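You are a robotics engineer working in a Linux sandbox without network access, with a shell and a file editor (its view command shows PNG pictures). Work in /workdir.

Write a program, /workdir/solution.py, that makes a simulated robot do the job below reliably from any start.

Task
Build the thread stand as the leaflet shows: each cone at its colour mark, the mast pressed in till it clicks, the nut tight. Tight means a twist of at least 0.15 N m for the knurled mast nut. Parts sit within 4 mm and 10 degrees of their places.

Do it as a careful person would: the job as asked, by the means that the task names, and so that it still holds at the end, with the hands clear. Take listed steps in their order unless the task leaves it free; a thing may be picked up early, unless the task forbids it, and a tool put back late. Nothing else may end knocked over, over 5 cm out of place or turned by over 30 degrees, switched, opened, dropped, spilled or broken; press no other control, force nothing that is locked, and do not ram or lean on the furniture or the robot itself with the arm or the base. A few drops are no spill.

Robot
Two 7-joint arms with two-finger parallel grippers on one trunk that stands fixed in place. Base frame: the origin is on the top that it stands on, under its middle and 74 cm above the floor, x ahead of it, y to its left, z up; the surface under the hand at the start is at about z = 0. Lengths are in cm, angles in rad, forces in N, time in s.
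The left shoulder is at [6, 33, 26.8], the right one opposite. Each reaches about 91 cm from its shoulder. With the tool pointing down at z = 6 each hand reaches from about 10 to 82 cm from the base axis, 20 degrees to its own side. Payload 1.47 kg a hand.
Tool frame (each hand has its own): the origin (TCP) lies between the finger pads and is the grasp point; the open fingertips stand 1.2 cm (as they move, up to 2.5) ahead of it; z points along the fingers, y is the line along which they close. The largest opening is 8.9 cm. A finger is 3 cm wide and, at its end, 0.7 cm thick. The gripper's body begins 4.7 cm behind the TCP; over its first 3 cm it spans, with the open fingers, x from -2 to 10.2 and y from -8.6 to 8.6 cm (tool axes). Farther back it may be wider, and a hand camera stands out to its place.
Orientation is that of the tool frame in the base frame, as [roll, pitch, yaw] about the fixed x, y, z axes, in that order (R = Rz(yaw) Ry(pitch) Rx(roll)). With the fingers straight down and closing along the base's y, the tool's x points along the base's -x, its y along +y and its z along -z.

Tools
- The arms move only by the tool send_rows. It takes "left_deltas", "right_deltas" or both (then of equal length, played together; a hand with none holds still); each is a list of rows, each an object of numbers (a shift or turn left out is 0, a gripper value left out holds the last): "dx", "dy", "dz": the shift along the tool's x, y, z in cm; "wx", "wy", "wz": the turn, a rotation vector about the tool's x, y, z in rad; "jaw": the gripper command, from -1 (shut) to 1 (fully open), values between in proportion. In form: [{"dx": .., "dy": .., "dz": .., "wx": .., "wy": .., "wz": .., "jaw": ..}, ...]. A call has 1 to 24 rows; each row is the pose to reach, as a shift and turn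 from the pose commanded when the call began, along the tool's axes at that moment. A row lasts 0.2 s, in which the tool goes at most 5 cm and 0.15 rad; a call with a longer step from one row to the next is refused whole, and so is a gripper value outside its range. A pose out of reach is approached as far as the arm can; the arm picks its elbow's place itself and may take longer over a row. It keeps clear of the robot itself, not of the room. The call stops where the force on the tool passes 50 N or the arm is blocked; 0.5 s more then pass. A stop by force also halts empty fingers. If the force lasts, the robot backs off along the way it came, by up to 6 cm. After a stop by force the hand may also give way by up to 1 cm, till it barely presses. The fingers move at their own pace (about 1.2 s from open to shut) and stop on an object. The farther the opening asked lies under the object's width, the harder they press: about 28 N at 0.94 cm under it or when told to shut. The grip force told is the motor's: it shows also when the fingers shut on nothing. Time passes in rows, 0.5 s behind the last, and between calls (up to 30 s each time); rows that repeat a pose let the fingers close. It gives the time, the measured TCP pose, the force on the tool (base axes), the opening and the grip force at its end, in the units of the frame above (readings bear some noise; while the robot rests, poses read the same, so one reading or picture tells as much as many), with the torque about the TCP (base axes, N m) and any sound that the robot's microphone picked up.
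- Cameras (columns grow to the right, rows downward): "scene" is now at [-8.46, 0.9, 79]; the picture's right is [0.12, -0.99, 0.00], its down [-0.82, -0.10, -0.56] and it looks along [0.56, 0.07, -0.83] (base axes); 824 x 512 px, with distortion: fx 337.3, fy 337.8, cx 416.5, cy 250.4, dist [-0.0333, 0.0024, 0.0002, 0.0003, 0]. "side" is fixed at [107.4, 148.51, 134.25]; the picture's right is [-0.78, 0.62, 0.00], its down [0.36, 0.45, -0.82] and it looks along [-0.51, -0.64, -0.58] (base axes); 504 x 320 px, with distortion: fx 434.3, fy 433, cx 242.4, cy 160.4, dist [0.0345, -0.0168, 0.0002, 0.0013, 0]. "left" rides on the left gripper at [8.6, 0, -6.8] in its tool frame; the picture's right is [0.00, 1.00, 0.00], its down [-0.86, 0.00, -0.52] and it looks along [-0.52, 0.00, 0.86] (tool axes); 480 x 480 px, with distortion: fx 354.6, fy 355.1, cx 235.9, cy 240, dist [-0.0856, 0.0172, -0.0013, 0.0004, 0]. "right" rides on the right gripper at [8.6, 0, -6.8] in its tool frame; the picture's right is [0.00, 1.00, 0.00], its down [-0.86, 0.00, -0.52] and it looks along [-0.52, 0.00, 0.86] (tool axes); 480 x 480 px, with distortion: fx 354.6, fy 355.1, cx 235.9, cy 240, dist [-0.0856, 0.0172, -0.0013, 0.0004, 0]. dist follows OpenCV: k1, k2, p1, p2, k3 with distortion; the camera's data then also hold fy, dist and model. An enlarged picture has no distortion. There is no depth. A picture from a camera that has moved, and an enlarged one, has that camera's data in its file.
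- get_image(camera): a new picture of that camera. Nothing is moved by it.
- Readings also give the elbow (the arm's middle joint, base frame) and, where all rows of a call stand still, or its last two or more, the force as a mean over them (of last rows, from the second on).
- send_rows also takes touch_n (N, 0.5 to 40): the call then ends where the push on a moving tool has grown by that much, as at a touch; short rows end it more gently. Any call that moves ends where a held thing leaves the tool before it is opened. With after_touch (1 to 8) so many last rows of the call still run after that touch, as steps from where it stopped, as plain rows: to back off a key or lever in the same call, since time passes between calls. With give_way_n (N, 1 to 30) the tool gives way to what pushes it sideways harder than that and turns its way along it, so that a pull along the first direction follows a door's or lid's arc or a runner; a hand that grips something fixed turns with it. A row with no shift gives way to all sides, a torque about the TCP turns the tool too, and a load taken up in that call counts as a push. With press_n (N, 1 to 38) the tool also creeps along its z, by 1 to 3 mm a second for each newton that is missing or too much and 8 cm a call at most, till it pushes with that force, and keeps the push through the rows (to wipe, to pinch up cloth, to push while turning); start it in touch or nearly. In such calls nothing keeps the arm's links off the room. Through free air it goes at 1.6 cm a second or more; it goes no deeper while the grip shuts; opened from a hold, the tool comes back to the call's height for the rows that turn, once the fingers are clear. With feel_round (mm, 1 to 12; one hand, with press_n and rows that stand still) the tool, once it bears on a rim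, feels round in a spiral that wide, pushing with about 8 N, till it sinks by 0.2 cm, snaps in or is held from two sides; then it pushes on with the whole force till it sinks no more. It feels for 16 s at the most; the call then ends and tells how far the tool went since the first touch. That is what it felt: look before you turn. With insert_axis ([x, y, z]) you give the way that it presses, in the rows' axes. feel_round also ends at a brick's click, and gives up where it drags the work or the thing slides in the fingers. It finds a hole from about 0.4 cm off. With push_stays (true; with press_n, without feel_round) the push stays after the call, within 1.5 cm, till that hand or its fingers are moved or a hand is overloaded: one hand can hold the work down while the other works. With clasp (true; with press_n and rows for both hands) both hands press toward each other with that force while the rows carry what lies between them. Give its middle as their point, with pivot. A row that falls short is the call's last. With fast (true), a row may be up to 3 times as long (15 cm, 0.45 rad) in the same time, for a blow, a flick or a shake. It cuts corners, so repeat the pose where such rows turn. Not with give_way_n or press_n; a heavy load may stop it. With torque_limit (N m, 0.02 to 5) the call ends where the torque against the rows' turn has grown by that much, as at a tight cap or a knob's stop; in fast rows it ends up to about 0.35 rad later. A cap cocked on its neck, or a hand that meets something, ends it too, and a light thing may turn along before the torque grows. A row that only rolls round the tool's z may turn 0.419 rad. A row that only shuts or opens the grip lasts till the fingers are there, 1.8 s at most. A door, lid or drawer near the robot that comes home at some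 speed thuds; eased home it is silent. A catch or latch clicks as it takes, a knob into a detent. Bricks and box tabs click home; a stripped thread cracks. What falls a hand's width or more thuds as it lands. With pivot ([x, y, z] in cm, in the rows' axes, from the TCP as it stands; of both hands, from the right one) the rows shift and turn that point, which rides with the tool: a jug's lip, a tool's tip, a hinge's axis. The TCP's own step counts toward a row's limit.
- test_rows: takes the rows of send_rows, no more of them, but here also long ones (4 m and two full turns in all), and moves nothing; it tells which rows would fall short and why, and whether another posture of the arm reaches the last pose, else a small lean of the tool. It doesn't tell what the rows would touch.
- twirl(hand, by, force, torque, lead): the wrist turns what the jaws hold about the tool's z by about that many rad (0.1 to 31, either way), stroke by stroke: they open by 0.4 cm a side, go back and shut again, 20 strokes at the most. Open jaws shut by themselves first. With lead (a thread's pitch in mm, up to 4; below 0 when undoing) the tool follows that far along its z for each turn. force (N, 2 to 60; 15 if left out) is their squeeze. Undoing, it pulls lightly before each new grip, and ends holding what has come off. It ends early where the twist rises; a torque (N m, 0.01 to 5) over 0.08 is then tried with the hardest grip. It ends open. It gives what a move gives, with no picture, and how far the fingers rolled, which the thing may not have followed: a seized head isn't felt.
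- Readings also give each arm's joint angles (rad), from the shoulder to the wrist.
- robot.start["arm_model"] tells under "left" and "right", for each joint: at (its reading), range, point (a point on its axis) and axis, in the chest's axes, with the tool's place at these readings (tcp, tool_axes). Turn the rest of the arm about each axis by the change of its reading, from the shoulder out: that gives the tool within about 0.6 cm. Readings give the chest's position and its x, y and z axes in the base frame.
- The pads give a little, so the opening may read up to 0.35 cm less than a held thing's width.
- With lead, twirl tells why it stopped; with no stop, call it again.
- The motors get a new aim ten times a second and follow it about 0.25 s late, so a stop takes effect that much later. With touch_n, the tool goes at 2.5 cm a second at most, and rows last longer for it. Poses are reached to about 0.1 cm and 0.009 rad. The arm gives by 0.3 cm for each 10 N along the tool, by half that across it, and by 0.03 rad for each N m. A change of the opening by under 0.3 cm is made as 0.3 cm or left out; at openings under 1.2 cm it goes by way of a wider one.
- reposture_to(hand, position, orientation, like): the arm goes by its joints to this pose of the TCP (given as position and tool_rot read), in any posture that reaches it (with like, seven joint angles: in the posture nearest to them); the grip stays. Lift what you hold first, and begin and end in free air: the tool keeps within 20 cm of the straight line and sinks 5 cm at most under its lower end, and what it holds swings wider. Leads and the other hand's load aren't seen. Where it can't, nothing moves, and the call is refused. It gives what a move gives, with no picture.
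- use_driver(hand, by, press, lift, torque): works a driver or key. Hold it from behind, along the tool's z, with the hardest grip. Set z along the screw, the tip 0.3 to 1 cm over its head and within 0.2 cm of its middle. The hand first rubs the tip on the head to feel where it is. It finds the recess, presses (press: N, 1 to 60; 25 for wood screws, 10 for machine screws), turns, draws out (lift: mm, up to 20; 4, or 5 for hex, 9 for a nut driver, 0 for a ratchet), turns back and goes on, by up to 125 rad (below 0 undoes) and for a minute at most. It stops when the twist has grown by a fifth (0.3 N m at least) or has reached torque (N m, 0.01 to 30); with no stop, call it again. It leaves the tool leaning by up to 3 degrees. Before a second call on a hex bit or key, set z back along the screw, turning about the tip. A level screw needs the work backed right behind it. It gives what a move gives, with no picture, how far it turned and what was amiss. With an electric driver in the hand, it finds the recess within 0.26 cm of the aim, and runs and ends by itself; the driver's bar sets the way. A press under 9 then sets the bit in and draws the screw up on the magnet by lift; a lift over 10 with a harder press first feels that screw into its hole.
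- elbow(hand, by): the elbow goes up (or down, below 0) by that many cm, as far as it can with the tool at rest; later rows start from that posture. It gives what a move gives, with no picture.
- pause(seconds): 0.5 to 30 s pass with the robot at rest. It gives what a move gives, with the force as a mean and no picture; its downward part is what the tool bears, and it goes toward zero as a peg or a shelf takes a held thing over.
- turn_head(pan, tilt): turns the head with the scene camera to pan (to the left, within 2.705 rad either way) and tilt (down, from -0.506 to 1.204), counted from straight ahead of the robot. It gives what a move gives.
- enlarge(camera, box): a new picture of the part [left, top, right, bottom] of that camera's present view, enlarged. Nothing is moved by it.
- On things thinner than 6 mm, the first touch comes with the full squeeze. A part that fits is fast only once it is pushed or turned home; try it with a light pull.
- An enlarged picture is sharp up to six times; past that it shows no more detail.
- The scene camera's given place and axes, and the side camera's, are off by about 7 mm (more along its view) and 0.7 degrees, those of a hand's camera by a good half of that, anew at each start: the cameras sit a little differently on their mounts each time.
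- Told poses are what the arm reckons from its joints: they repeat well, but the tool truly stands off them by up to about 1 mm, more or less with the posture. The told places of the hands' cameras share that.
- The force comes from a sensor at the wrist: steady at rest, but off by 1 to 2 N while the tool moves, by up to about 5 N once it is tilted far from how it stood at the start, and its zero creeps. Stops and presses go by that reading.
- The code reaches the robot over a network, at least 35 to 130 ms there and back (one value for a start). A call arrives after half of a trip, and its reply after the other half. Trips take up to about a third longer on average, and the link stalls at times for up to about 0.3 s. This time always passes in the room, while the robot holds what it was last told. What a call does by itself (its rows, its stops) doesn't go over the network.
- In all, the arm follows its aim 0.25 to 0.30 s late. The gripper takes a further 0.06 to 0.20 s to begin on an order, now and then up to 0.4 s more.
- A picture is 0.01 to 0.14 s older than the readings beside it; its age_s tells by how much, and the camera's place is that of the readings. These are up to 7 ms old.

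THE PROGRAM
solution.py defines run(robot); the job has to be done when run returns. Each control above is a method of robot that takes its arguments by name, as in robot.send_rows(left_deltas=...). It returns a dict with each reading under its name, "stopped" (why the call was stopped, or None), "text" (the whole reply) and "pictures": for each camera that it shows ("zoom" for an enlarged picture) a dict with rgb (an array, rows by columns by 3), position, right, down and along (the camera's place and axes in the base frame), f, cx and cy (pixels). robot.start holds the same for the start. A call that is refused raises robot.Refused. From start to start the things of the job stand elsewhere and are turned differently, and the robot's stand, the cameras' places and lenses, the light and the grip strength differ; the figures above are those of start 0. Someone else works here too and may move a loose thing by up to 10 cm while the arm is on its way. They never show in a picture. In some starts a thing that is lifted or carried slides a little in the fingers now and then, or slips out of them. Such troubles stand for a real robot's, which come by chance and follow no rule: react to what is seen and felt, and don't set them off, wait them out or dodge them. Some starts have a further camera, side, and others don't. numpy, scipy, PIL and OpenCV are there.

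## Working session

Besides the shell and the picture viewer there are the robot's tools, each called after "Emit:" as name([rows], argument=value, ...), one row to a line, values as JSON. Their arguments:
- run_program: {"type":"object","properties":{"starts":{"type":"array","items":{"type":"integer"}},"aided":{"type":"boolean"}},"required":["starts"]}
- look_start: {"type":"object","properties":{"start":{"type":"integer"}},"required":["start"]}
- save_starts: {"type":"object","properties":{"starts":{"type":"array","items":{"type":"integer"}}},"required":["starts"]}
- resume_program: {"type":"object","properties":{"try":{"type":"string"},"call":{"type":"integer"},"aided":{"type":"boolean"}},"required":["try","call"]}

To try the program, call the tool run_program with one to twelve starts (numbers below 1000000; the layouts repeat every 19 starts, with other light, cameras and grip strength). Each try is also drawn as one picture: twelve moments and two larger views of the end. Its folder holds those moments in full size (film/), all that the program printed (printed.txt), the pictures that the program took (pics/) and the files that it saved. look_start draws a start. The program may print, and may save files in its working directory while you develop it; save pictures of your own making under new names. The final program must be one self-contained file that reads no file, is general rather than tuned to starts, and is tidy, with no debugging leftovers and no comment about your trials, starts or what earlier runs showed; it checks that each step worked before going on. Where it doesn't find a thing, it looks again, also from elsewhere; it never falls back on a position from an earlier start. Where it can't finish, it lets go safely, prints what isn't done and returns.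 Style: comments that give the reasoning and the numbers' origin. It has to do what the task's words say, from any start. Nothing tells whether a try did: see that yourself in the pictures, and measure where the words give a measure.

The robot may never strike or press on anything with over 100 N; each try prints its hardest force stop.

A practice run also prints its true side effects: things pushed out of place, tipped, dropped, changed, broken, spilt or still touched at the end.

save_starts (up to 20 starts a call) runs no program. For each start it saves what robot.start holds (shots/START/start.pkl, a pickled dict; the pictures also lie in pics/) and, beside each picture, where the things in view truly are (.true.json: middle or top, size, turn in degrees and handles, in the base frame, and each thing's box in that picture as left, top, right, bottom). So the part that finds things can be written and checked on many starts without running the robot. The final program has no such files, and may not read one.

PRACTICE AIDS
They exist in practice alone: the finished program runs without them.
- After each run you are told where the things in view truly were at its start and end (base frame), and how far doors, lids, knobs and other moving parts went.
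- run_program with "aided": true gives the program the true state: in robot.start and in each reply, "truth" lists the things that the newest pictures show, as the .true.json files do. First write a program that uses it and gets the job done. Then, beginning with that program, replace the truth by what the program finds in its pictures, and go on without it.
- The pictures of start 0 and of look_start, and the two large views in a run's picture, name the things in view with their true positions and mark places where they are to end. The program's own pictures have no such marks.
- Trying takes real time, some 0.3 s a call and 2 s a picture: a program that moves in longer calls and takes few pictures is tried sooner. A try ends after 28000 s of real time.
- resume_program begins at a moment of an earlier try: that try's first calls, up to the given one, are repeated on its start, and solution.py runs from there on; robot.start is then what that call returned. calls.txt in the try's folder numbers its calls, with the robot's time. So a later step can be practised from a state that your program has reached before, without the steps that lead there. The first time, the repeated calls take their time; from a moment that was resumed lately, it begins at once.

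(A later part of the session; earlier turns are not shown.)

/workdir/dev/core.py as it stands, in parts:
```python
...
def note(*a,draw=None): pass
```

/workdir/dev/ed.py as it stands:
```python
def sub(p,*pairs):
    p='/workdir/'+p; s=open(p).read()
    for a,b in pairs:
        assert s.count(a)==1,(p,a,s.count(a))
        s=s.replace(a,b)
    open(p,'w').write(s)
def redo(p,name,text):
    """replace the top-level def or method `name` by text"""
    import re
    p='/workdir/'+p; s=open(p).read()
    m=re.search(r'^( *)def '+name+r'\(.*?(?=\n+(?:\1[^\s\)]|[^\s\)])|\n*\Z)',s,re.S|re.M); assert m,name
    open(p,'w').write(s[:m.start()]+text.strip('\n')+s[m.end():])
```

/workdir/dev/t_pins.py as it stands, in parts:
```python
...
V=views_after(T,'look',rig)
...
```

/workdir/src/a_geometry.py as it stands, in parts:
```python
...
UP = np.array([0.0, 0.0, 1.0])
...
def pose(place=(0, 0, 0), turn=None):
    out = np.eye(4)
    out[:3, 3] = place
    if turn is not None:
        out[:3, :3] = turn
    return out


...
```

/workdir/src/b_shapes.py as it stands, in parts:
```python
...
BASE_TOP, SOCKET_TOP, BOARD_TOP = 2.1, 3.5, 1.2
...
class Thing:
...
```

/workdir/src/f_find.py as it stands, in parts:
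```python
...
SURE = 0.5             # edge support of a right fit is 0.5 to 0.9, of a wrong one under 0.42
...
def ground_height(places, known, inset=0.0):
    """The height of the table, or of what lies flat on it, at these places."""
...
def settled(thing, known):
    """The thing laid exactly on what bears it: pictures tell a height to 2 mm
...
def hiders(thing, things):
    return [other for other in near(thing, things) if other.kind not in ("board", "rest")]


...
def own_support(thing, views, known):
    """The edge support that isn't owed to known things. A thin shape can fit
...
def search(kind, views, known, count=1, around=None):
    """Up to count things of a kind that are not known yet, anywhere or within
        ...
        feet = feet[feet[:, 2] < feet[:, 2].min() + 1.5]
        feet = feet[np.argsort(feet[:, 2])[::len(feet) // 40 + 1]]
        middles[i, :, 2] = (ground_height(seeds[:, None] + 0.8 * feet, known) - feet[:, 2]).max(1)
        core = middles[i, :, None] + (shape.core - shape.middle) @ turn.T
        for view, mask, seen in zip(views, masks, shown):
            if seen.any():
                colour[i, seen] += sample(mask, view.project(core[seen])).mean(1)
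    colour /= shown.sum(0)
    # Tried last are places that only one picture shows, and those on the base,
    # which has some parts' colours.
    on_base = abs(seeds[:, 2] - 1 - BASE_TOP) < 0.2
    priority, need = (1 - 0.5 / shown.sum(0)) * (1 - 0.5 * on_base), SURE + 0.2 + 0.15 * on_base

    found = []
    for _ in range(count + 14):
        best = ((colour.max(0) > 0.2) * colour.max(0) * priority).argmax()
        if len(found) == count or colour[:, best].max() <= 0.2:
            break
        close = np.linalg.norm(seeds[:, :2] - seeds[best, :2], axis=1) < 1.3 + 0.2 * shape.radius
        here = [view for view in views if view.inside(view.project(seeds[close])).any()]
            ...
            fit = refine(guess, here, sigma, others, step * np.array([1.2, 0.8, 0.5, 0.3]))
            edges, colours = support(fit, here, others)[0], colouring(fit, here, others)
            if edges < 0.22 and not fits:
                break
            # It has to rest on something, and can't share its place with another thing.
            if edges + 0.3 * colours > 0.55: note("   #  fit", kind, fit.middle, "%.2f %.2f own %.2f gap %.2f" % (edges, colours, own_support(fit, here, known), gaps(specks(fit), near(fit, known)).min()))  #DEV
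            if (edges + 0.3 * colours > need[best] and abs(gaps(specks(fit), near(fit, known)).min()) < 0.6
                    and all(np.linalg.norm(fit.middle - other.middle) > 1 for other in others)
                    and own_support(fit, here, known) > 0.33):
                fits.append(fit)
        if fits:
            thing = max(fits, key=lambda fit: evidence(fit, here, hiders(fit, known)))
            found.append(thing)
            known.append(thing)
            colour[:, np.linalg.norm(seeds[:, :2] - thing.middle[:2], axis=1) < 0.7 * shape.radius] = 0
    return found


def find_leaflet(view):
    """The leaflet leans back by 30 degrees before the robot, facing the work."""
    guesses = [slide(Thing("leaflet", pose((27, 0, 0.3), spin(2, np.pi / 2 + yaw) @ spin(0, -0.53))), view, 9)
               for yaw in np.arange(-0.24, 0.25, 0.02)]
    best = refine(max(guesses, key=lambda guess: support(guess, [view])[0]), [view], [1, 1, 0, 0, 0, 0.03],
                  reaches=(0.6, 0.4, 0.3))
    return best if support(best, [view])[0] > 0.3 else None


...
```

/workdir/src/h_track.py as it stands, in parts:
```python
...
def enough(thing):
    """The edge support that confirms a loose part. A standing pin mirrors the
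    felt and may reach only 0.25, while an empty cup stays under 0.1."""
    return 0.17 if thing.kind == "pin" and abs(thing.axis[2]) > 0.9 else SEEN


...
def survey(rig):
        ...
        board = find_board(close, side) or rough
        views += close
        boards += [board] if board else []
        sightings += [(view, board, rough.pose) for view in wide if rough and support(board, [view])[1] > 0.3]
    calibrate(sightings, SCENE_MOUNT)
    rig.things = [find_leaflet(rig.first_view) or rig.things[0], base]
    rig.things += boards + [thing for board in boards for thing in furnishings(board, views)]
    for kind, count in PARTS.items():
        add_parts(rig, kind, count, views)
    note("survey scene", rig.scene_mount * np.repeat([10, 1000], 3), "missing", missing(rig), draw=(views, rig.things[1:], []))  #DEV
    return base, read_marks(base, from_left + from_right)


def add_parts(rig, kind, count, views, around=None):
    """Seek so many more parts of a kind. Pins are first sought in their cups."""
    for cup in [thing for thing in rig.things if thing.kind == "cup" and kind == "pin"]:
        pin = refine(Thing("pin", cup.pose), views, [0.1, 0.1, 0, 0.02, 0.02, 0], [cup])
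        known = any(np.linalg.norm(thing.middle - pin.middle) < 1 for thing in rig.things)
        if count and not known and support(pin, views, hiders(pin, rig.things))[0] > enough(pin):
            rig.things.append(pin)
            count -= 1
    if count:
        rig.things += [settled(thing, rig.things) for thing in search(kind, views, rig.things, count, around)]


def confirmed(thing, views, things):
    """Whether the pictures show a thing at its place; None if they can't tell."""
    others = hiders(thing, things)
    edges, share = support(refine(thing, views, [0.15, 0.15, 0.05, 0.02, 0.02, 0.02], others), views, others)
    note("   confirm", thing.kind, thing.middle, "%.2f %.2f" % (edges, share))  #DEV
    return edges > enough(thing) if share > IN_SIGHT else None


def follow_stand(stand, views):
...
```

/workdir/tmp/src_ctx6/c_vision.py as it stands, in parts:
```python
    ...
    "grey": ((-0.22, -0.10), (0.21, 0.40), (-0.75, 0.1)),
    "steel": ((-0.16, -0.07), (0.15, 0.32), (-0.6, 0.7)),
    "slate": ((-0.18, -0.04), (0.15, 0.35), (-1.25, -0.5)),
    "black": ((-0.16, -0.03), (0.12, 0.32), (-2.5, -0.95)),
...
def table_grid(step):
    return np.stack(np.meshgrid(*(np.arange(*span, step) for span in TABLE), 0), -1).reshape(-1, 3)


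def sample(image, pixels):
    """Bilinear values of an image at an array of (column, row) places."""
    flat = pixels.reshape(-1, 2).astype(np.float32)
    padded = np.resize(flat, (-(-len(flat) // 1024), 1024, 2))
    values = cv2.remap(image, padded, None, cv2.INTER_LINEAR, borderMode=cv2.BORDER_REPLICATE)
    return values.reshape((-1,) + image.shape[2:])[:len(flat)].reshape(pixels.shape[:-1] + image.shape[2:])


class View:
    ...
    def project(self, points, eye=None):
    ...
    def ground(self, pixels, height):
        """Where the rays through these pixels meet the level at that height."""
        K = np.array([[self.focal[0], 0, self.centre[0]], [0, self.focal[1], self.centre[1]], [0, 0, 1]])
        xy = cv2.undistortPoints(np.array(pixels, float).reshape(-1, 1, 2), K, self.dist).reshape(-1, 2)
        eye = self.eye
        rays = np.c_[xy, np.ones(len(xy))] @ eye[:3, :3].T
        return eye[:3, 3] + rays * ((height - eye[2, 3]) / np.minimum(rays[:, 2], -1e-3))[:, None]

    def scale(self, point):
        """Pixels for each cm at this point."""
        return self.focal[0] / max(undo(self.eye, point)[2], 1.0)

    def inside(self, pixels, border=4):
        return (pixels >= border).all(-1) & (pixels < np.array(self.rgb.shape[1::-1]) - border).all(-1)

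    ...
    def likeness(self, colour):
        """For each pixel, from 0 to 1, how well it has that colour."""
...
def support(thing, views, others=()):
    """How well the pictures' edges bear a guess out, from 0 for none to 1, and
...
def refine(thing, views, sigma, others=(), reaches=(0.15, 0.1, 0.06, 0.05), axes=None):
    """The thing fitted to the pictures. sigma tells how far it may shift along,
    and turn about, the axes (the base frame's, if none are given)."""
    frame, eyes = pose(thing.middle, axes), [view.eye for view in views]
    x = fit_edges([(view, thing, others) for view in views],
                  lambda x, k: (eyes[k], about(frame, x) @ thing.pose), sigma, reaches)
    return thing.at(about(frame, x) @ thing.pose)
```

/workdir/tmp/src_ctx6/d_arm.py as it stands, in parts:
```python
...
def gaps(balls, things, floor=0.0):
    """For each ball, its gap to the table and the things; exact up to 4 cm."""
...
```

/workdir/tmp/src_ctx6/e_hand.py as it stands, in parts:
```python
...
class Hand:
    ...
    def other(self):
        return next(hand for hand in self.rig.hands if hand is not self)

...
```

```bash
cd /workdir && cat src/g_plan.py && cat dev/t_pins.py dev/replay.py dev/x_drop.py
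```

```text
# ---------------------------------------------------------------------------
# Choosing grasps. A hand always comes straight down to a grasp or a seat and
# leaves straight up, so a lying part is stood up by a grasp that leans.
# ---------------------------------------------------------------------------

Grasp = namedtuple("Grasp", "cost tool width")            # tool is posed in the part's frame
Stop = namedtuple("Stop", "cost part tool hover joints")       # joints hold the tool at hover
Plan = namedtuple("Plan", "cost hand grasp pick seats")

# For each part: the stretch of its z that the pads may hold, and the heights
# on it that they aim at.
HOLDS = {
    "pin": ((0, 9), (7.3, 4.5)),
    "saucer": ((0, 1.2), (0.75, 0.4)),
    "holder": ((0, 3.4), (1.7, 2.5)),
    **{colour: ((0.72, 7.5), (5.2, 3.8)) for colour in CONE_COLOURS},
    "mast": ((0, 16.5), (14.5, 12.5, 8.5)),
    "guide": ((0, 1.0), (0.35, 0.55)),
    "nut": ((0.8, 2.0), (1.2, 1.45, 1.0)),
}
# Points of a pad (across it, back from the tip) that may meet such a height.
# Those near a corner let a leaning finger hold what lies close to the table.
PAD_POINTS = ((0, 1.4), (0, 0.85), (0, 0.55), (0, 0.33), (0.7, 0.6), (-0.7, 0.6), (-1.05, 0.7),
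              (0.8, 0.36), (-0.8, 0.36))
LEAST_PLAY = 0.8       # the open jaws exceed a part's width by this much at least
EASY = 3.0             # about the cost of a carry with room all round and the hand leaning by 45 degrees


@lru_cache(maxsize=None)
def grasps(kind):
    """Grasps that close square to the part's z, at every lean about the line
    along which they close. A short part that lies in a corner can also be taken
    by its two ends, to be laid down elsewhere."""
    shape, ((low, high), heights), found = SHAPES[kind], HOLDS[kind], []
    levels, across = np.arange(low + 0.025, high, 0.05), np.arange(0, 3, 0.02)
    for facing in spin(2, [0, np.pi / 2] if kind == "mast" else [0]):
        solid = shape.distance(levels[:, None, None] * UP + across[:, None] * facing[:, 1]) <= 0.005
        widths = 2 * (solid * across).max(1)
        for lean, height, (x, back) in itertools.product(np.arange(-11, 13) * np.pi / 12, heights, PAD_POINTS):
            turn = facing @ spin(1, lean) @ DOWN
            # How deep inside the 3 by 4 cm pad each level of the part lies.
            on_pad = (levels - height)[:, None] * turn[2] + [x, 0, -back]
            inside = np.minimum(np.minimum(1.55 - abs(on_pad[:, 0]), -0.1 - on_pad[:, 2]), 4.1 + on_pad[:, 2])
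            width = widths[inside > 0].max()
            tool = pose(height * UP - turn @ [x, 0, finger_reach(width) - back], turn)
            hold = min(0.05 * np.clip(inside, 0, 0.6).sum(), 1.2)
            if gaps(carried(tool, gripper_balls(width + LEAST_PLAY)), [Thing(kind, pose())], -np.inf).min() > 0.25:
                found.append(Grasp(0.5 / (hold + 0.05) + 0.1 * heights.index(height), tool, width))
    if kind in ("holder", "nut"):
        length, turn = np.ptp(shape.hull[:, 2]), spin(0, np.pi / 2)
        for x, back in itertools.product((0, 0.6, -0.6, 1.1, -1.1), (0.7, 0.35, 0.05, -0.2)):
            tool = pose(shape.middle - turn @ [x, 0, finger_reach(length) - back], turn)
            found.append(Grasp(1.5 + 0.3 * abs(x) - back, tool, length))
    return found


def alike(thing):
    """Turns about its z that leave a part looking the same. For a round part
    that lies, one of them puts its y level."""
    if thing.shape.boxes:
        return np.array([pose(turn=spin(2, angle)) for angle in (0, np.pi)])
    level = np.arctan2(thing.pose[2, 1], thing.pose[2, 0]) if abs(thing.axis[2]) < 0.999 else 0.0
    return np.array([pose(turn=spin(2, level + angle)) for angle in np.arange(24) * TAU / 24])


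def lean_cost(tools):
    """An upright hand is the most exact and sees best; a level one costs 2."""
    lean = np.arccos(np.clip(-tools[..., 2, 2], -1, 1))
    return np.where(lean < 1.6, 0.8 * lean ** 2, np.inf)


def room(tools, opening, things, floor=-np.inf, rises=(0, 0.7, 1.5, 3, 4.5, 6, 8)):
    """For each tool pose, the gripper's least gap on its way straight up."""
    balls = carried(tools, gripper_balls(opening))
    return np.min([gaps(balls + [0, 0, rise, 0], things, floor).min(-1) for rise in rises], 0)


def best_stop(hand, part, grasp, limit=np.inf, steady=False):
    """Of all alike ways to hold a part with this grasp where it is, the one
    with the most room and the easiest posture, or if steady, with little turn
    from how the hand stands; None if it costs over the limit."""
    flat = [thing for thing in hand.rig.things if thing.kind in BEARERS]
    solid = [thing for thing in hand.rig.things if thing.kind not in BEARERS and thing is not part]
    tools, wide = part.pose @ alike(part) @ grasp.tool, grasp.width + LEAST_PLAY
    cost = lean_cost(tools)
    if steady:
        cost = cost + Rotation.from_matrix(hand.tool[:3, :3].T @ tools[:, :3, :3]).magnitude()
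    else:
        # With the hand's camera on the far side, the fingers leave the scene
        # camera a free view, and the two see the part from opposite sides.
        cost = cost + 0.25 * (1 - tools[:, :3, 0] @ unit(part.middle * [1, 1, 0]))
    # Heights are known best, so the fingers may come closest to what bears the
    # part. They reach farthest when shut.
    for least, ample, way in ((0.12, 0.25, (grasp.width, flat, 0, [0])), (0.12, 0.25, (wide, flat, 0, [0])),
                              (0.15, 0.9, (wide, solid))):
        tools, cost = tools[cost < limit], cost[cost < limit]
        if not len(tools):
            return None
        gap = room(tools, *way)
        cost = cost + np.where(gap < least, np.inf, np.clip((ample - gap) / (ample - least), 0, 1) ** 2)

    best = None
    for i in np.argsort(cost):
        if cost[i] >= limit:
            break
        # Up there the load clears the clutter, and the empty fingers the part.
        fingers, heights = (carried(tools[i], gripper_balls(wide)) @ [0, 0, 1, -1]).min(), specks(part)[:, 2]
        lift = max(CRUISE - min(fingers, heights.min()), heights.max() + FREE_AIR + 0.2 - fingers, 5.0)
        hover = shifted(tools[i], lift * UP)
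        strain, chain = hand.posture([tools[i], between(tools[i], hover, 0.5), hover])
        if cost[i] + 0.4 * strain < limit:
            best = Stop(cost[i] + 0.4 * strain, part, tools[i], hover, chain[-1])
            limit = best.cost - 0.05
    return best


def best_seat(hand, seats, grasp, limit=np.inf):
    """The best stop for letting go at any of the seats (extra cost, part)."""
    best = None
    for extra, seat in seats:
        stop = best_stop(hand, seat, grasp, limit - extra)
        if stop is not None:
            best = stop._replace(cost=stop.cost + extra)
            limit = best.cost
    return best


def plan_carry(hands, part, seats, picks):
    """The cheapest way to take a part and set it at one of the seats without a
    new grasp, or None. picks keeps what was worked out for taking this part."""
    options = []
    for number, grasp in enumerate(grasps(part.kind)):
        leans = [lean_cost(thing.pose @ alike(thing) @ grasp.tool).min() for thing in (part, seats[0][1])]
        options.append((grasp.cost + sum(leans), number, grasp))
    best, limit = None, 8.0
    for bound, number, grasp in sorted(options):
        # Postures always cost something, and a slightly better plan isn't worth the search.
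        if bound + 0.4 > limit:
            break
        for hand in hands:
            if (hand, number) not in picks:
                picks[hand, number] = best_stop(hand, part, grasp)
            pick = picks[hand, number]
            seat = pick and best_seat(hand, seats, grasp, limit - grasp.cost - pick.cost)
            if seat:
                limit = grasp.cost + pick.cost + seat.cost
                best = Plan(limit, hand, grasp, pick, seats)
    return best


def free_spots(part, things):
    """Level places with room all round, in easy reach of both arms first."""
    others = [thing for thing in things if thing is not part]
    places = table_grid(1.5)
    places = places[(places[:, 0] > 33) & (places[:, 0] < 63) & (abs(places[:, 1]) < 55)]
    heights = ground_height(places[:, None] + (part.shape.radius + 1.5) * AROUND, others)
    places[:, 2] = heights.max(1)
    places = places[(np.ptp(heights, axis=1) < 0.1) & (places[:, 2] < BOARD_TOP + 0.1)]
    space = np.min([thing.distance(places + 1.5 * UP) for thing in others if thing.kind != "board"], 0)
    merit = np.minimum(space, 9) - 0.07 * abs(places[:, 1]) - 0.15 * abs(places[:, 0] - 47)
    merit[space < part.shape.radius + 1.5] = -np.inf
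    spots = []
    while len(spots) < 4 and np.isfinite(merit).any():
        spots.append(places[merit.argmax()])
        merit[np.linalg.norm(places - spots[-1], axis=1) < 9] = -np.inf
    return spots


def resting_seats(part, spot, standing):
    """The part standing at a spot, or lying there in several headings. Each way
    is a list of seats: a leaning finger may reach the table just before it."""
    taper = next(((t.r0 - t.r1) / (t.z1 - t.z0) for t in part.shape.tubes[:1]), 0.0)
    # Let go at a slant under 82 degrees, a saucer falls open side up. That
    # serves to turn one over, since no single grasp makes half a turn.
    slant = 1.15 if part.kind == "saucer" else np.pi / 2 + taper
    turns = [np.eye(3)] if standing else spin(2, np.arange(8) * TAU / 8) @ spin(0, slant)
    if part.kind == "guide":
        turns = spin(2, np.arange(4) * np.pi / 4)
    ways = []
    for turn in turns:
        place = pose(spot - turn @ part.shape.middle, turn)
        place = shifted(place, (spot[2] - apply(place, part.shape.hull)[:, 2].min()) * UP)
        ways.append([(0.0, part.at(place)), (0.8, part.at(shifted(place, 0.35 * UP)))])
    return ways


def resting_places(part, things):
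    """Seats on the table: standing if the part stands firmly, else lying."""
    ways = [True] * (part.kind not in ("pin", "mast")) + [False] * (part.kind != "guide")
    return [rest for spot in free_spots(part, things) for standing in ways
            for rest in resting_seats(part, spot, standing)]


def plan_detour(rig, part, seats):
    """A carry to a free spot, from where another grasp reaches the seats."""
    picks = {}
    for rest in resting_places(part, rig.things):
        if plan := plan_carry(rig.hands, part, rest, picks):
            with rig.supposing(part, rest[0][1]):
                if plan_carry(rig.hands, rest[0][1], seats, {}):
                    return plan
    return None


def plan_next(rig, parts, seats, loose):
    """The next carry that brings one of the parts toward the seats. Where no
    single grasp will do, the part is first set down at a free spot. Where none
    can be got at, a loose neighbour is moved out of the way; else None."""
    plans = []
    for part in parts:
        plans += filter(None, [plan_carry(rig.hands, part, seats, {})])
        if plans and plans[-1].cost < EASY:
            break
    if plans:
        return min(plans, key=lambda plan: plan.cost)
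    for part in parts:
        if plan := plan_detour(rig, part, seats):
            return plan
    spans = [(min(part.distance(specks(thing)[:, :3]).min() for part in parts), thing)
             for thing in loose if thing not in parts]
    for span, thing in sorted(spans, key=lambda pair: pair[0]):
        picks = {}
        for rest in resting_places(thing, rig.things) if span < 5 else ():
            if plan := plan_carry(rig.hands, thing, rest, picks):
                return plan
    return None
import sys
sys.argv=['x']
exec(open('/workdir/dev/replay.py').read().split("if __name__")[0])
LOGF=sys.stdout
T=list(tape(25)); job=job_at(T,'look'); rig=job.rig
def views_after(T,name,rig):
    i=[n for n,e in enumerate(T) if e[:2]==('state',name)][-1]; V=[]
    for e in T[i+1:]:
        if e[0]=='state': break
        if isinstance(e[2],str): continue
        if 'time_s' in e[2]: rig.last=e[2]
        if e[0] in('enlarge','get_image'):
            c=e[1]['camera']; m=rig.scene_mount if c=='scene' else [h for h in rig.hands if h.name==c][0].mount
            V.append(rig.view(c,list(unpacked(e[2])['pictures'].values())[0],m))
    return V
V=views_after(T,'look',rig)
if __name__=='__main__':
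    sheet([_crop(v,[],c,9,400,i) for c,ids in (((29.5,-38.5,1.1),(2,3,4,5)),((54.1,12.6,.5),(1,6,7,8)),((38.5,3.1,2.6),(1,9,10,11))) for i in ids for v in [V[i]]],4)
    for k,p in enumerate(rig.traces):
        print('trace',p); t0=time.time()
        print([t.middle for t in search('pin',V[:3]+V[3+3*k:6+3*k],rig.things,1,np.r_[p[:2],18])],time.time()-t0)
# usage: replay.py RUN CKPT.. : runs the action after each checkpoint on the taped replies, with the current src
import sys
exec(open('/workdir/dev/core.py').read())
_crop=crop
os.makedirs('/workdir/runs/999_replay',exist_ok=True); os.chdir('/workdir/runs/999_replay')
STATE=None; exec(open('/workdir/dev/x_dev.py').read())
class End(BaseException): pass
def unpacked(r):
    r=dict(r); r['pictures']={c:dict(p,rgb=cv2.imdecode(np.frombuffer(p['rgb'],np.uint8),1)) for c,p in r['pictures'].items()}; return r
class Replay:
    class Refused(Exception): pass
    def __init__(s,T,i):
        s.T,s.i=T,i+1; s.start=dict(next(e[2] for e in T[i::-1] if e[0]!='state' and not isinstance(e[2],str) and 'time_s' in e[2]),pictures={})
        if i<=1: s.start=unpacked(T[0][2])
    def put(s,*a): pass
    def __getattr__(s,name):
        def call(**k):
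            j=s.i; pic=name in('enlarge','get_image')
            while j<len(s.T) and s.T[j][0]!='state':
                e=s.T[j]; ispic=e[0] in('enlarge','get_image')
                if not isinstance(e[2],str) and (e[0]==name or pic and ispic) and (not pic or e[1]['camera']==k['camera']):
                    # skip moves that the tape has beyond this one, up to the picture
                    s.i=j+1; r=unpacked(e[2])
                    if pic: p=list(r['pictures'].values())[0]; r['pictures']={'zoom':p,k['camera']:p}
                    return r
                if ispic and not pic: return dict(unpacked(next(e[2] for e in s.T[s.i-1::-1] if e[0]!='state' and not isinstance(e[2],str) and 'time_s' in e[2])),stopped=None)
                j+=1
            raise End
        return call
def job_at(T,name):
    i=[n for n,e in enumerate(T) if e[:2]==('state',name)][-1]; robot=Replay(T,i)
    job=Job(robot) if i<=1 else restored(robot,T[i][2]); return job
if __name__=='__main__':
    T=list(tape(int(sys.argv[1]))); LOGF=sys.stdout
    for name in sys.argv[2:]:
        job=job_at(T,name); print('==',name)
        try: job.next_action()()
        except End: print('(end of tape)')
        except Trouble as t: print('TROUBLE',t)
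# fault injection: lets the load fall once in some steps
_carry=carry_over
DROPS={2:'near',4:'pick',6:'pick',10:'near',14:'pick',17:'pick',18:'pick',19:'near'}
DONE=set()
def fall(hand):
    w=hand.opening; held=hand.held; hand.held=None
    note('## INJECT drop',held.kind,hand.tool[:3,3])
    hand.set_opening(w+1.5); hand.set_opening(max(w-1,0)); hand.held=held; hand.arrived(hand.aim)
def carry_over(hand,*choices):
    n=len(JOB.stand); how=DROPS.get(n) if n not in DONE else None
    if how: DONE.add(n)
    if how=='pick': fall(hand)
    stop=_carry(hand,*choices)
    if how=='near': hand.move(shifted(hand.aim,[-4,3,0]))
    if how: fall(hand)
    return stop
def run(robot):
    global JOB
    JOB=job=begin(robot); DONE.update(range(len(job.stand)+1) if STATE else ()); job.build(); job.finish(); checkpoint(job,'end')
```

```bash
cd /workdir && cat dev/ed.py && cp -r src tmp/src_ctx7 && OMP_NUM_THREADS=1 python3 dev/t_pins.py 2>&1 | tail -40
```

```text
def sub(p,*pairs):
    p='/workdir/'+p; s=open(p).read()
    for a,b in pairs:
        assert s.count(a)==1,(p,a,s.count(a))
        s=s.replace(a,b)
    open(p,'w').write(s)
def redo(p,name,text):
    """replace the top-level def or method `name` by text"""
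    import re
    p='/workdir/'+p; s=open(p).read()
    m=re.search(r'^( *)def '+name+r'\(.*?(?=\n+(?:\1[^\s\)]|[^\s\)])|\n*\Z)',s,re.S|re.M); assert m,name
    open(p,'w').write(s[:m.start()]+text.strip('\n')+s[m.end():])
trace [ 39.04 -31.83  12.13]
   #  fit pin [ 29.36 -38.72   0.63] 0.53 0.59 own 0.52 gap -0.13
   #  fit pin [ 29.48 -38.71   0.29] 0.52 0.56 own 0.49 gap -0.35
   #  fit pin [ 29.18 -38.37   0.49] 0.54 0.44 own 0.45 gap -0.29
   #  fit pin [ 29.37 -38.74   0.64] 0.45 0.49 own 0.44 gap -0.05
[array([ 29.36, -38.72,   0.63])] 2.4222819805145264
trace [58.9  13.2  10.13]
   #  fit pin [54.06 12.67  0.53] 0.58 0.70 own 0.58 gap 0.03
   #  fit pin [54.07 12.67  0.49] 0.48 0.58 own 0.48 gap -0.23
   #  fit pin [54.52 12.74  0.31] 0.45 0.56 own 0.45 gap -0.27
   #  fit pin [54.06 12.73  0.41] 0.44 0.50 own 0.44 gap -0.28
[array([54.06, 12.67,  0.53])] 2.7100236415863037
trace [44.97  2.15 17.11]
   #  fit pin [54.07 12.72  0.41] 0.55 0.71 own 0.55 gap -0.10
   #  fit pin [54.03 12.83  0.43] 0.48 0.63 own 0.48 gap -0.13
   #  fit pin [53.95 12.41  0.4 ] 0.56 0.51 own 0.55 gap -0.14
[array([53.95, 12.41,  0.4 ])] 2.8583595752716064
```

View /workdir/tmp/m.jpg

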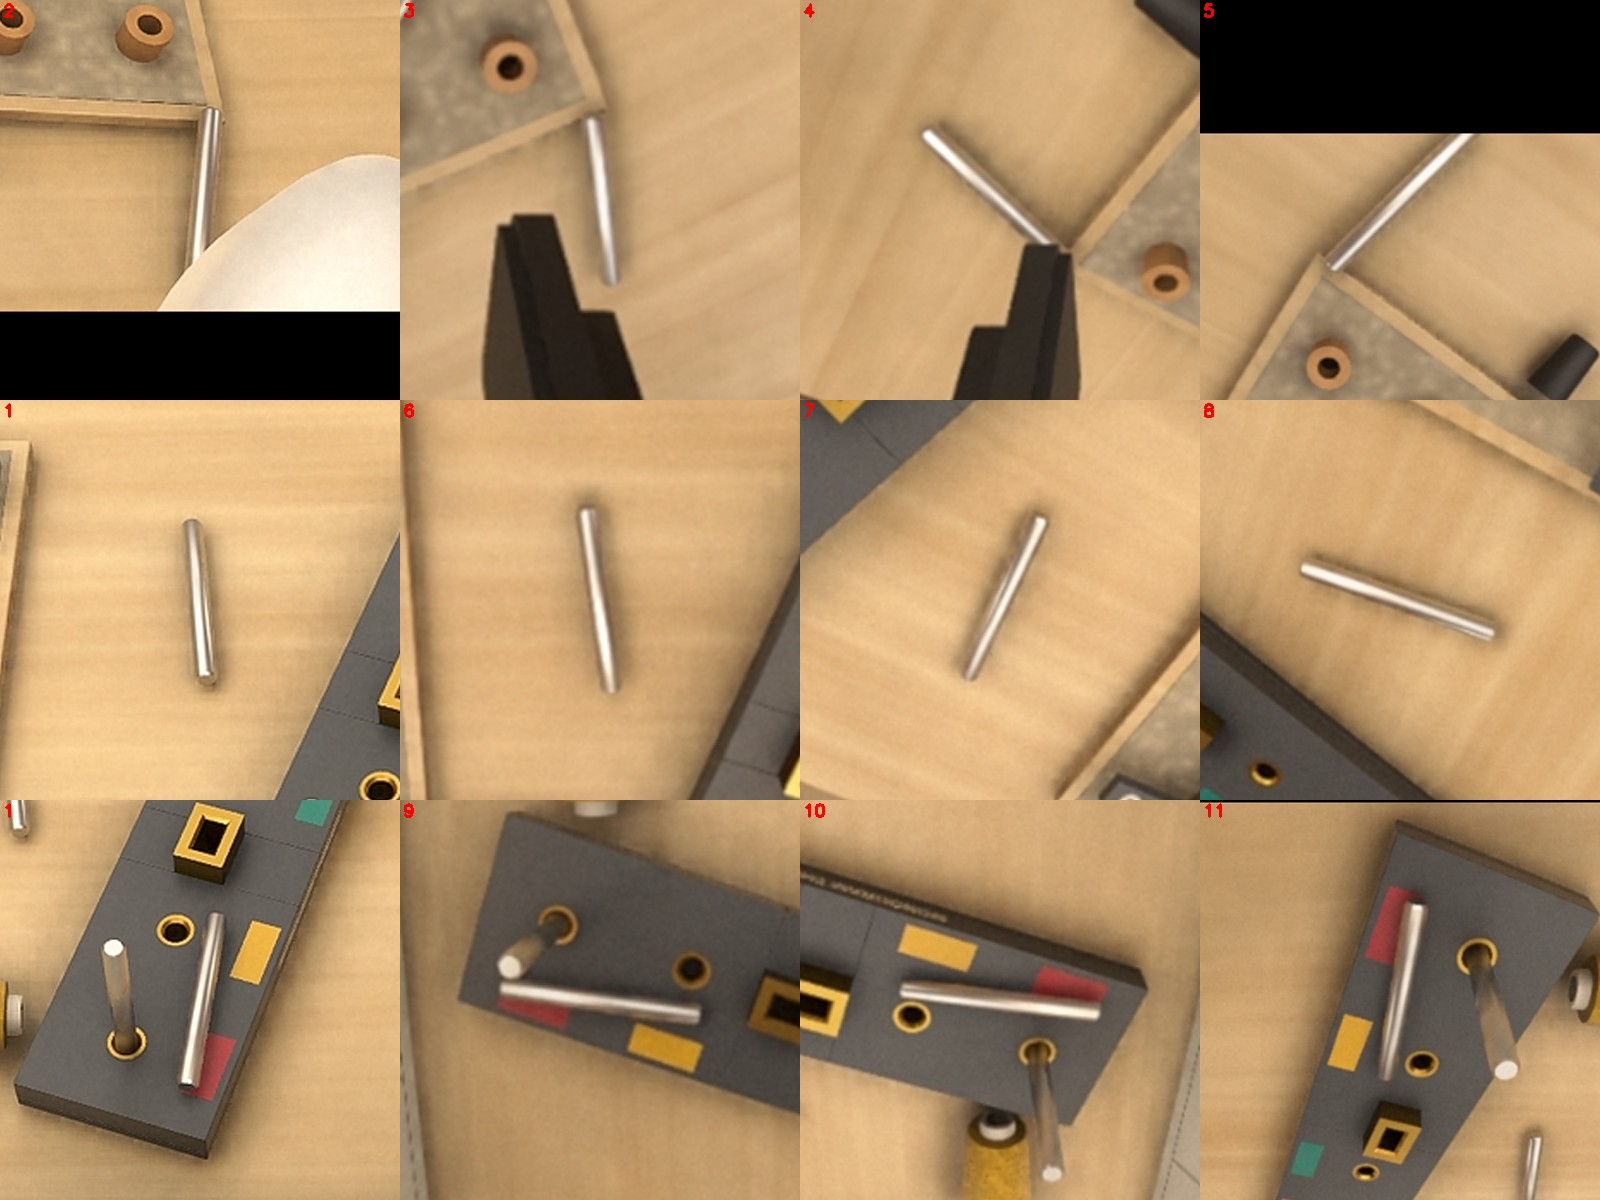

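```bash
cd /workdir && cat > /tmp/e.py <<'E'
exec(open('/workdir/dev/ed.py').read())
sub('src/c_vision.py',('''    "steel": ((-0.16, -0.07), (0.15, 0.32), (-0.6, 0.7)),
''','''    "steel": ((-0.18, -0.06), (0.13, 0.32), (-0.12, 0.7)),       # its highlight; the rest mirrors the room
'''))
E
python3 /tmp/e.py && OMP_NUM_THREADS=1 python3 dev/t_pins.py 2>&1 | tail -40
```

```text
trace [ 39.04 -31.83  12.13]
   #  fit pin [ 29.36 -38.72   0.63] 0.53 0.60 own 0.52 gap -0.13
   #  fit pin [ 29.48 -38.71   0.29] 0.52 0.59 own 0.49 gap -0.35
   #  fit pin [ 29.18 -38.37   0.49] 0.54 0.47 own 0.45 gap -0.29
   #  fit pin [ 29.37 -38.74   0.64] 0.45 0.52 own 0.44 gap -0.05
[array([ 29.36, -38.72,   0.63])] 3.1527469158172607
trace [58.9  13.2  10.13]
   #  fit pin [54.06 12.67  0.53] 0.58 0.74 own 0.58 gap 0.03
   #  fit pin [54.07 12.67  0.49] 0.48 0.62 own 0.48 gap -0.23
   #  fit pin [54.52 12.74  0.31] 0.45 0.60 own 0.45 gap -0.27
   #  fit pin [54.06 12.73  0.41] 0.44 0.52 own 0.44 gap -0.28
[array([54.06, 12.67,  0.53])] 2.3142621517181396
trace [44.97  2.15 17.11]
   #  fit pin [54.07 12.72  0.41] 0.55 0.74 own 0.55 gap -0.10
   #  fit pin [54.03 12.83  0.43] 0.48 0.66 own 0.48 gap -0.13
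   #  fit pin [53.95 12.41  0.4 ] 0.56 0.54 own 0.55 gap -0.14
[array([53.95, 12.41,  0.4 ])] 1.985579490661621
```

```bash
cd /workdir && cat > dev/t_pins2.py <<'E'
exec(open('/workdir/dev/t_pins.py').read().split("if __name__=='__main__':\n    sheet")[0])
p=rig.traces[2]; W=V[:3]+V[9:12]
print([t.middle for t in search('pin',W,rig.things,2,np.r_[p[:2],18])])
print('small', [t.middle for t in search('pin',W,rig.things,1,np.r_[38.5,3.1,3])])
ims=[]
for v in V[1:2]+V[9:12]:
    L=v.likeness('steel'); c=v.project(np.array([38.5,3.1,2.6])).astype(int); r=int(8*v.scale(np.array([38.5,3.1,2.6])))
    im=cv2.getRectSubPix(L.astype(np.float32),(2*r,2*r),tuple(map(float,c))); ims.append(cv2.resize(im,(400,400)))
cv2.imwrite('/workdir/tmp/m.jpg',np.hstack(ims)*255)
E
OMP_NUM_THREADS=1 python3 dev/t_pins2.py 2>&1 | tail -40
```

```text
[ WARN:0@10.249] global loadsave.cpp:1063 imwrite_ Unsupported depth image for selected encoder is fallbacked to CV_8U.
   #  fit pin [54.07 12.72  0.41] 0.55 0.74 own 0.55 gap -0.10
   #  fit pin [54.03 12.83  0.43] 0.48 0.66 own 0.48 gap -0.13
   #  fit pin [53.95 12.41  0.4 ] 0.56 0.54 own 0.55 gap -0.14
   #  fit pin [38.5   2.96  2.57] 0.62 0.60 own 0.58 gap -0.07
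   #  fit pin [38.56  3.26  2.65] 0.45 0.54 own 0.42 gap -0.06
   #  fit pin [38.51  2.94  2.68] 0.45 0.49 own 0.41 gap -0.09
[array([53.95, 12.41,  0.4 ])]
   #  fit pin [38.5   2.96  2.57] 0.62 0.60 own 0.58 gap -0.07
   #  fit pin [38.56  3.26  2.65] 0.45 0.54 own 0.42 gap -0.06
   #  fit pin [38.51  2.94  2.68] 0.45 0.49 own 0.41 gap -0.09
   #  fit pin [38.91  2.73  2.75] 0.43 0.50 own 0.41 gap 0.08
   #  fit pin [38.86  2.61  2.46] 0.46 0.35 own 0.39 gap -0.16
small []
```

View /workdir/tmp/m.jpg

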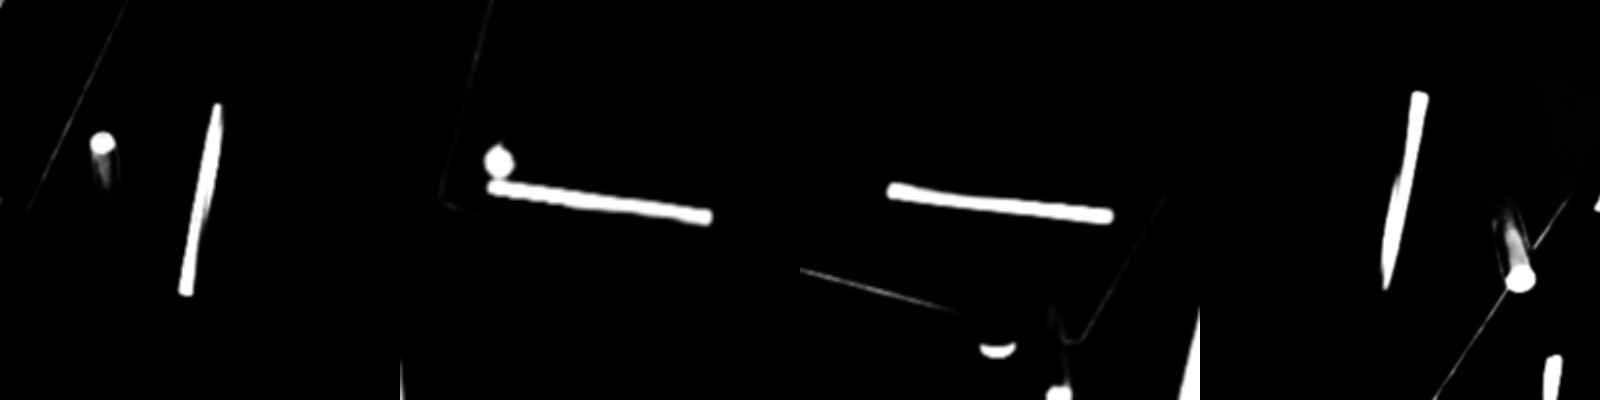

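```bash
cd /workdir && cat > /tmp/e.py <<'E'
exec(open('/workdir/dev/ed.py').read())
sub('src/f_find.py',('''    # Tried last are places that only one picture shows, and those on the base,
    # which has some parts' colours.
    on_base = abs(seeds[:, 2] - 1 - BASE_TOP) < 0.2
''','''    # Tried last are places that only one picture shows, and those on the base,
    # which has the colours of all but the brightest parts.
    on_base = (abs(seeds[:, 2] - 1 - BASE_TOP) < 0.2) & (shape.colour not in ("steel", "white"))
'''),
('''                    and own_support(fit, here, known) > 0.33):
''','''                    and edges > SURE - 0.03 and own_support(fit, here, known) > 0.33):
'''),
('''def find_leaflet(view):''','''def pin_on_end(views, known):
    """Where a pin stands that has fallen on its end, or None. Its flanks mirror
    what is round it, but its top is a small bright spot from every side."""
    tops, merit = table_grid(0.25), 0
    tops[:, 2] = ground_height(tops, known) + 9
    tops = tops[gaps(np.c_[tops, np.zeros(len(tops))], known, -np.inf) > 1]
    for view in views:
        mask, at = view.likeness("steel"), view.project(tops)
        width = int(3 * view.scale(view.ground(view.centre, 9)[0]))
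        # The top itself gives about 0.55, a bright line 0.3, and all else under 0.
        merit = merit + view.inside(at) * (sample(mask - 2 * cv2.blur(mask, (width, width)), at) - 0.2)
    note("   # pin on end", tops[merit.argmax()], merit.max())  #DEV
    return pose(tops[merit.argmax()] - 9 * UP) if merit.max() > 1.2 else None


def find_leaflet(view):'''))
redo('src/h_track.py','add_parts','''
def add_parts(rig, kind, count, views, around=None):
    """Seek so many more parts of a kind. Pins are first sought in their cups."""
    things, wanted = rig.things, len(rig.things) + count

    def try_pin(place):
        pin = Thing("pin", place)
        others = hiders(pin, things)
        pin = refine(pin, views, [0.1, 0.1, 0, 0.02, 0.02, 0], others)
        if (len(things) < wanted and support(pin, views, others)[0] > enough(pin)
                and all(np.linalg.norm(other.middle - pin.middle) > 1 for other in others)):
            things.append(pin)

    for cup in [thing for thing in things if thing.kind == "cup" and kind == "pin"]:
        try_pin(cup.pose)
    if len(things) < wanted:
        things += [settled(thing, things) for thing in search(kind, views, things, wanted - len(things), around)]
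    if len(things) < wanted and kind == "pin" and (place := pin_on_end(views, things)) is not None:
        try_pin(place)
''')
E
python3 /tmp/e.py && export OMP_NUM_THREADS=1 && python3 dev/t_pins2.py 2>&1 | tail -20; time python3 dev/replay.py 24 2r1 | tail -30; ls dev
```

```text
[ WARN:0@4.425] global loadsave.cpp:1063 imwrite_ Unsupported depth image for selected encoder is fallbacked to CV_8U.
   #  fit pin [54.07 12.72  0.41] 0.55 0.74 own 0.55 gap -0.10
   #  fit pin [54.03 12.83  0.43] 0.48 0.66 own 0.48 gap -0.13
   #  fit pin [53.95 12.41  0.4 ] 0.56 0.54 own 0.55 gap -0.14
   #  fit pin [38.5   2.96  2.57] 0.62 0.60 own 0.58 gap -0.07
   #  fit pin [38.56  3.26  2.65] 0.45 0.54 own 0.42 gap -0.06
   #  fit pin [38.51  2.94  2.68] 0.45 0.49 own 0.41 gap -0.09
[array([53.95, 12.41,  0.4 ]), array([38.5 ,  2.96,  2.57])]
   #  fit pin [38.5   2.96  2.57] 0.62 0.60 own 0.58 gap -0.07
   #  fit pin [38.56  3.26  2.65] 0.45 0.54 own 0.42 gap -0.06
   #  fit pin [38.51  2.94  2.68] 0.45 0.49 own 0.41 gap -0.09
small [array([38.5 ,  2.96,  2.57])]
== 2r1
   aim reset [-0.27 -1.74  0.23] [ 0.89 -3.38 -1.04]
follow stand 0.93 [ 0.02 -0.02  0.    0.    0.   -0.  ] [n1]
   confirm red [37.98 37.3   5.3 ] 0.82 1.00
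   confirm yellow [38.61 15.39  1.91] 0.72 1.00
   confirm teal [44.96 43.93  5.3 ] 0.84 0.96
   confirm pink [44.62 33.95  5.3 ] 0.78 1.00
   confirm saucer [ 47.53 -20.59   1.8 ] 0.87 0.95
   confirm saucer [ 61.94 -29.21   1.8 ] 0.89 1.00
   confirm saucer [ 61.08 -38.47   1.8 ] 0.87 1.00
   confirm saucer [ 44.03 -33.74   1.8 ] 0.86 1.00
   confirm holder [ 51.64 -31.46   2.9 ] 0.93 1.00
   confirm holder [ 54.97 -19.12   2.9 ] 0.93 1.00
   confirm holder [ 46.8  -40.53   2.9 ] 0.92 1.00
   confirm holder [ 31.75 -26.96   1.06] 0.79 1.00
   confirm guide [59.71 34.08  2.9 ] 0.87 1.00
   confirm mast [54.01 34.41  2.9 ] 0.78 1.00
   confirm nut [45.62 27.18  2.2 ] 0.82 1.00
   confirm pin [ 38.75 -24.99   5.7 ] 0.54 0.82
   confirm pin [ 39.28 -18.62   5.7 ] 0.42 0.84
   #  fit pin [ 25.74 -21.75   0.49] 0.40 1.00 own 0.39 gap -0.26
   #  fit pin [ 25.73 -21.77   0.49] 0.33 1.00 own 0.32 gap -0.05
   #  fit pin [ 49.24 -20.45   1.64] 0.38 0.71 own -0.03 gap -0.17
   #  fit pin [ 49.17 -20.46   1.69] 0.38 0.68 own 0.03 gap -0.28
   #  fit pin [ 63.06 -21.6    1.88] 0.49 0.59 own 0.07 gap -0.09
   #  fit pin [ 63.05 -21.59   1.89] 0.51 0.60 own 0.06 gap 0.00
   #  fit pin [ 59.29 -21.3    1.7 ] 0.33 0.77 own 0.05 gap -0.38
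restock {'pin': 1} hints [] traces [array([38.61,  7.33, 16.98])]
   # pin on end [38.75  7.5  11.1 ] 2.4985142
  looked round [38.61  7.33 16.98] still missing {} [n2]
build.py
bundle.py
cal.pkl
cal4.npy
core.py
ed.py
lg.sh
lib0.py
m1.py
m2.py
m3.py
m4.py
m5.py
m6.py
m7.py
meas.py
mont.py
n.py
replay.py
t_arm.py
t_base.py
t_cal.py
t_cal2.py
t_carve.py
t_cups.py
t_drop.py
t_find.py
t_fing.py
t_leaf.py
t_pins.py
t_pins2.py
t_plan.py
t_plan2.py
t_ref.py
x_common.py
x_dev.py
x_drop.py
x_e1.py
x_e2.py
x_e20.py
x_e21.py
x_e22.py
x_e3.py
x_survey.py
real	0m19.786s
user	0m19.618s
sys	0m0.353s
```

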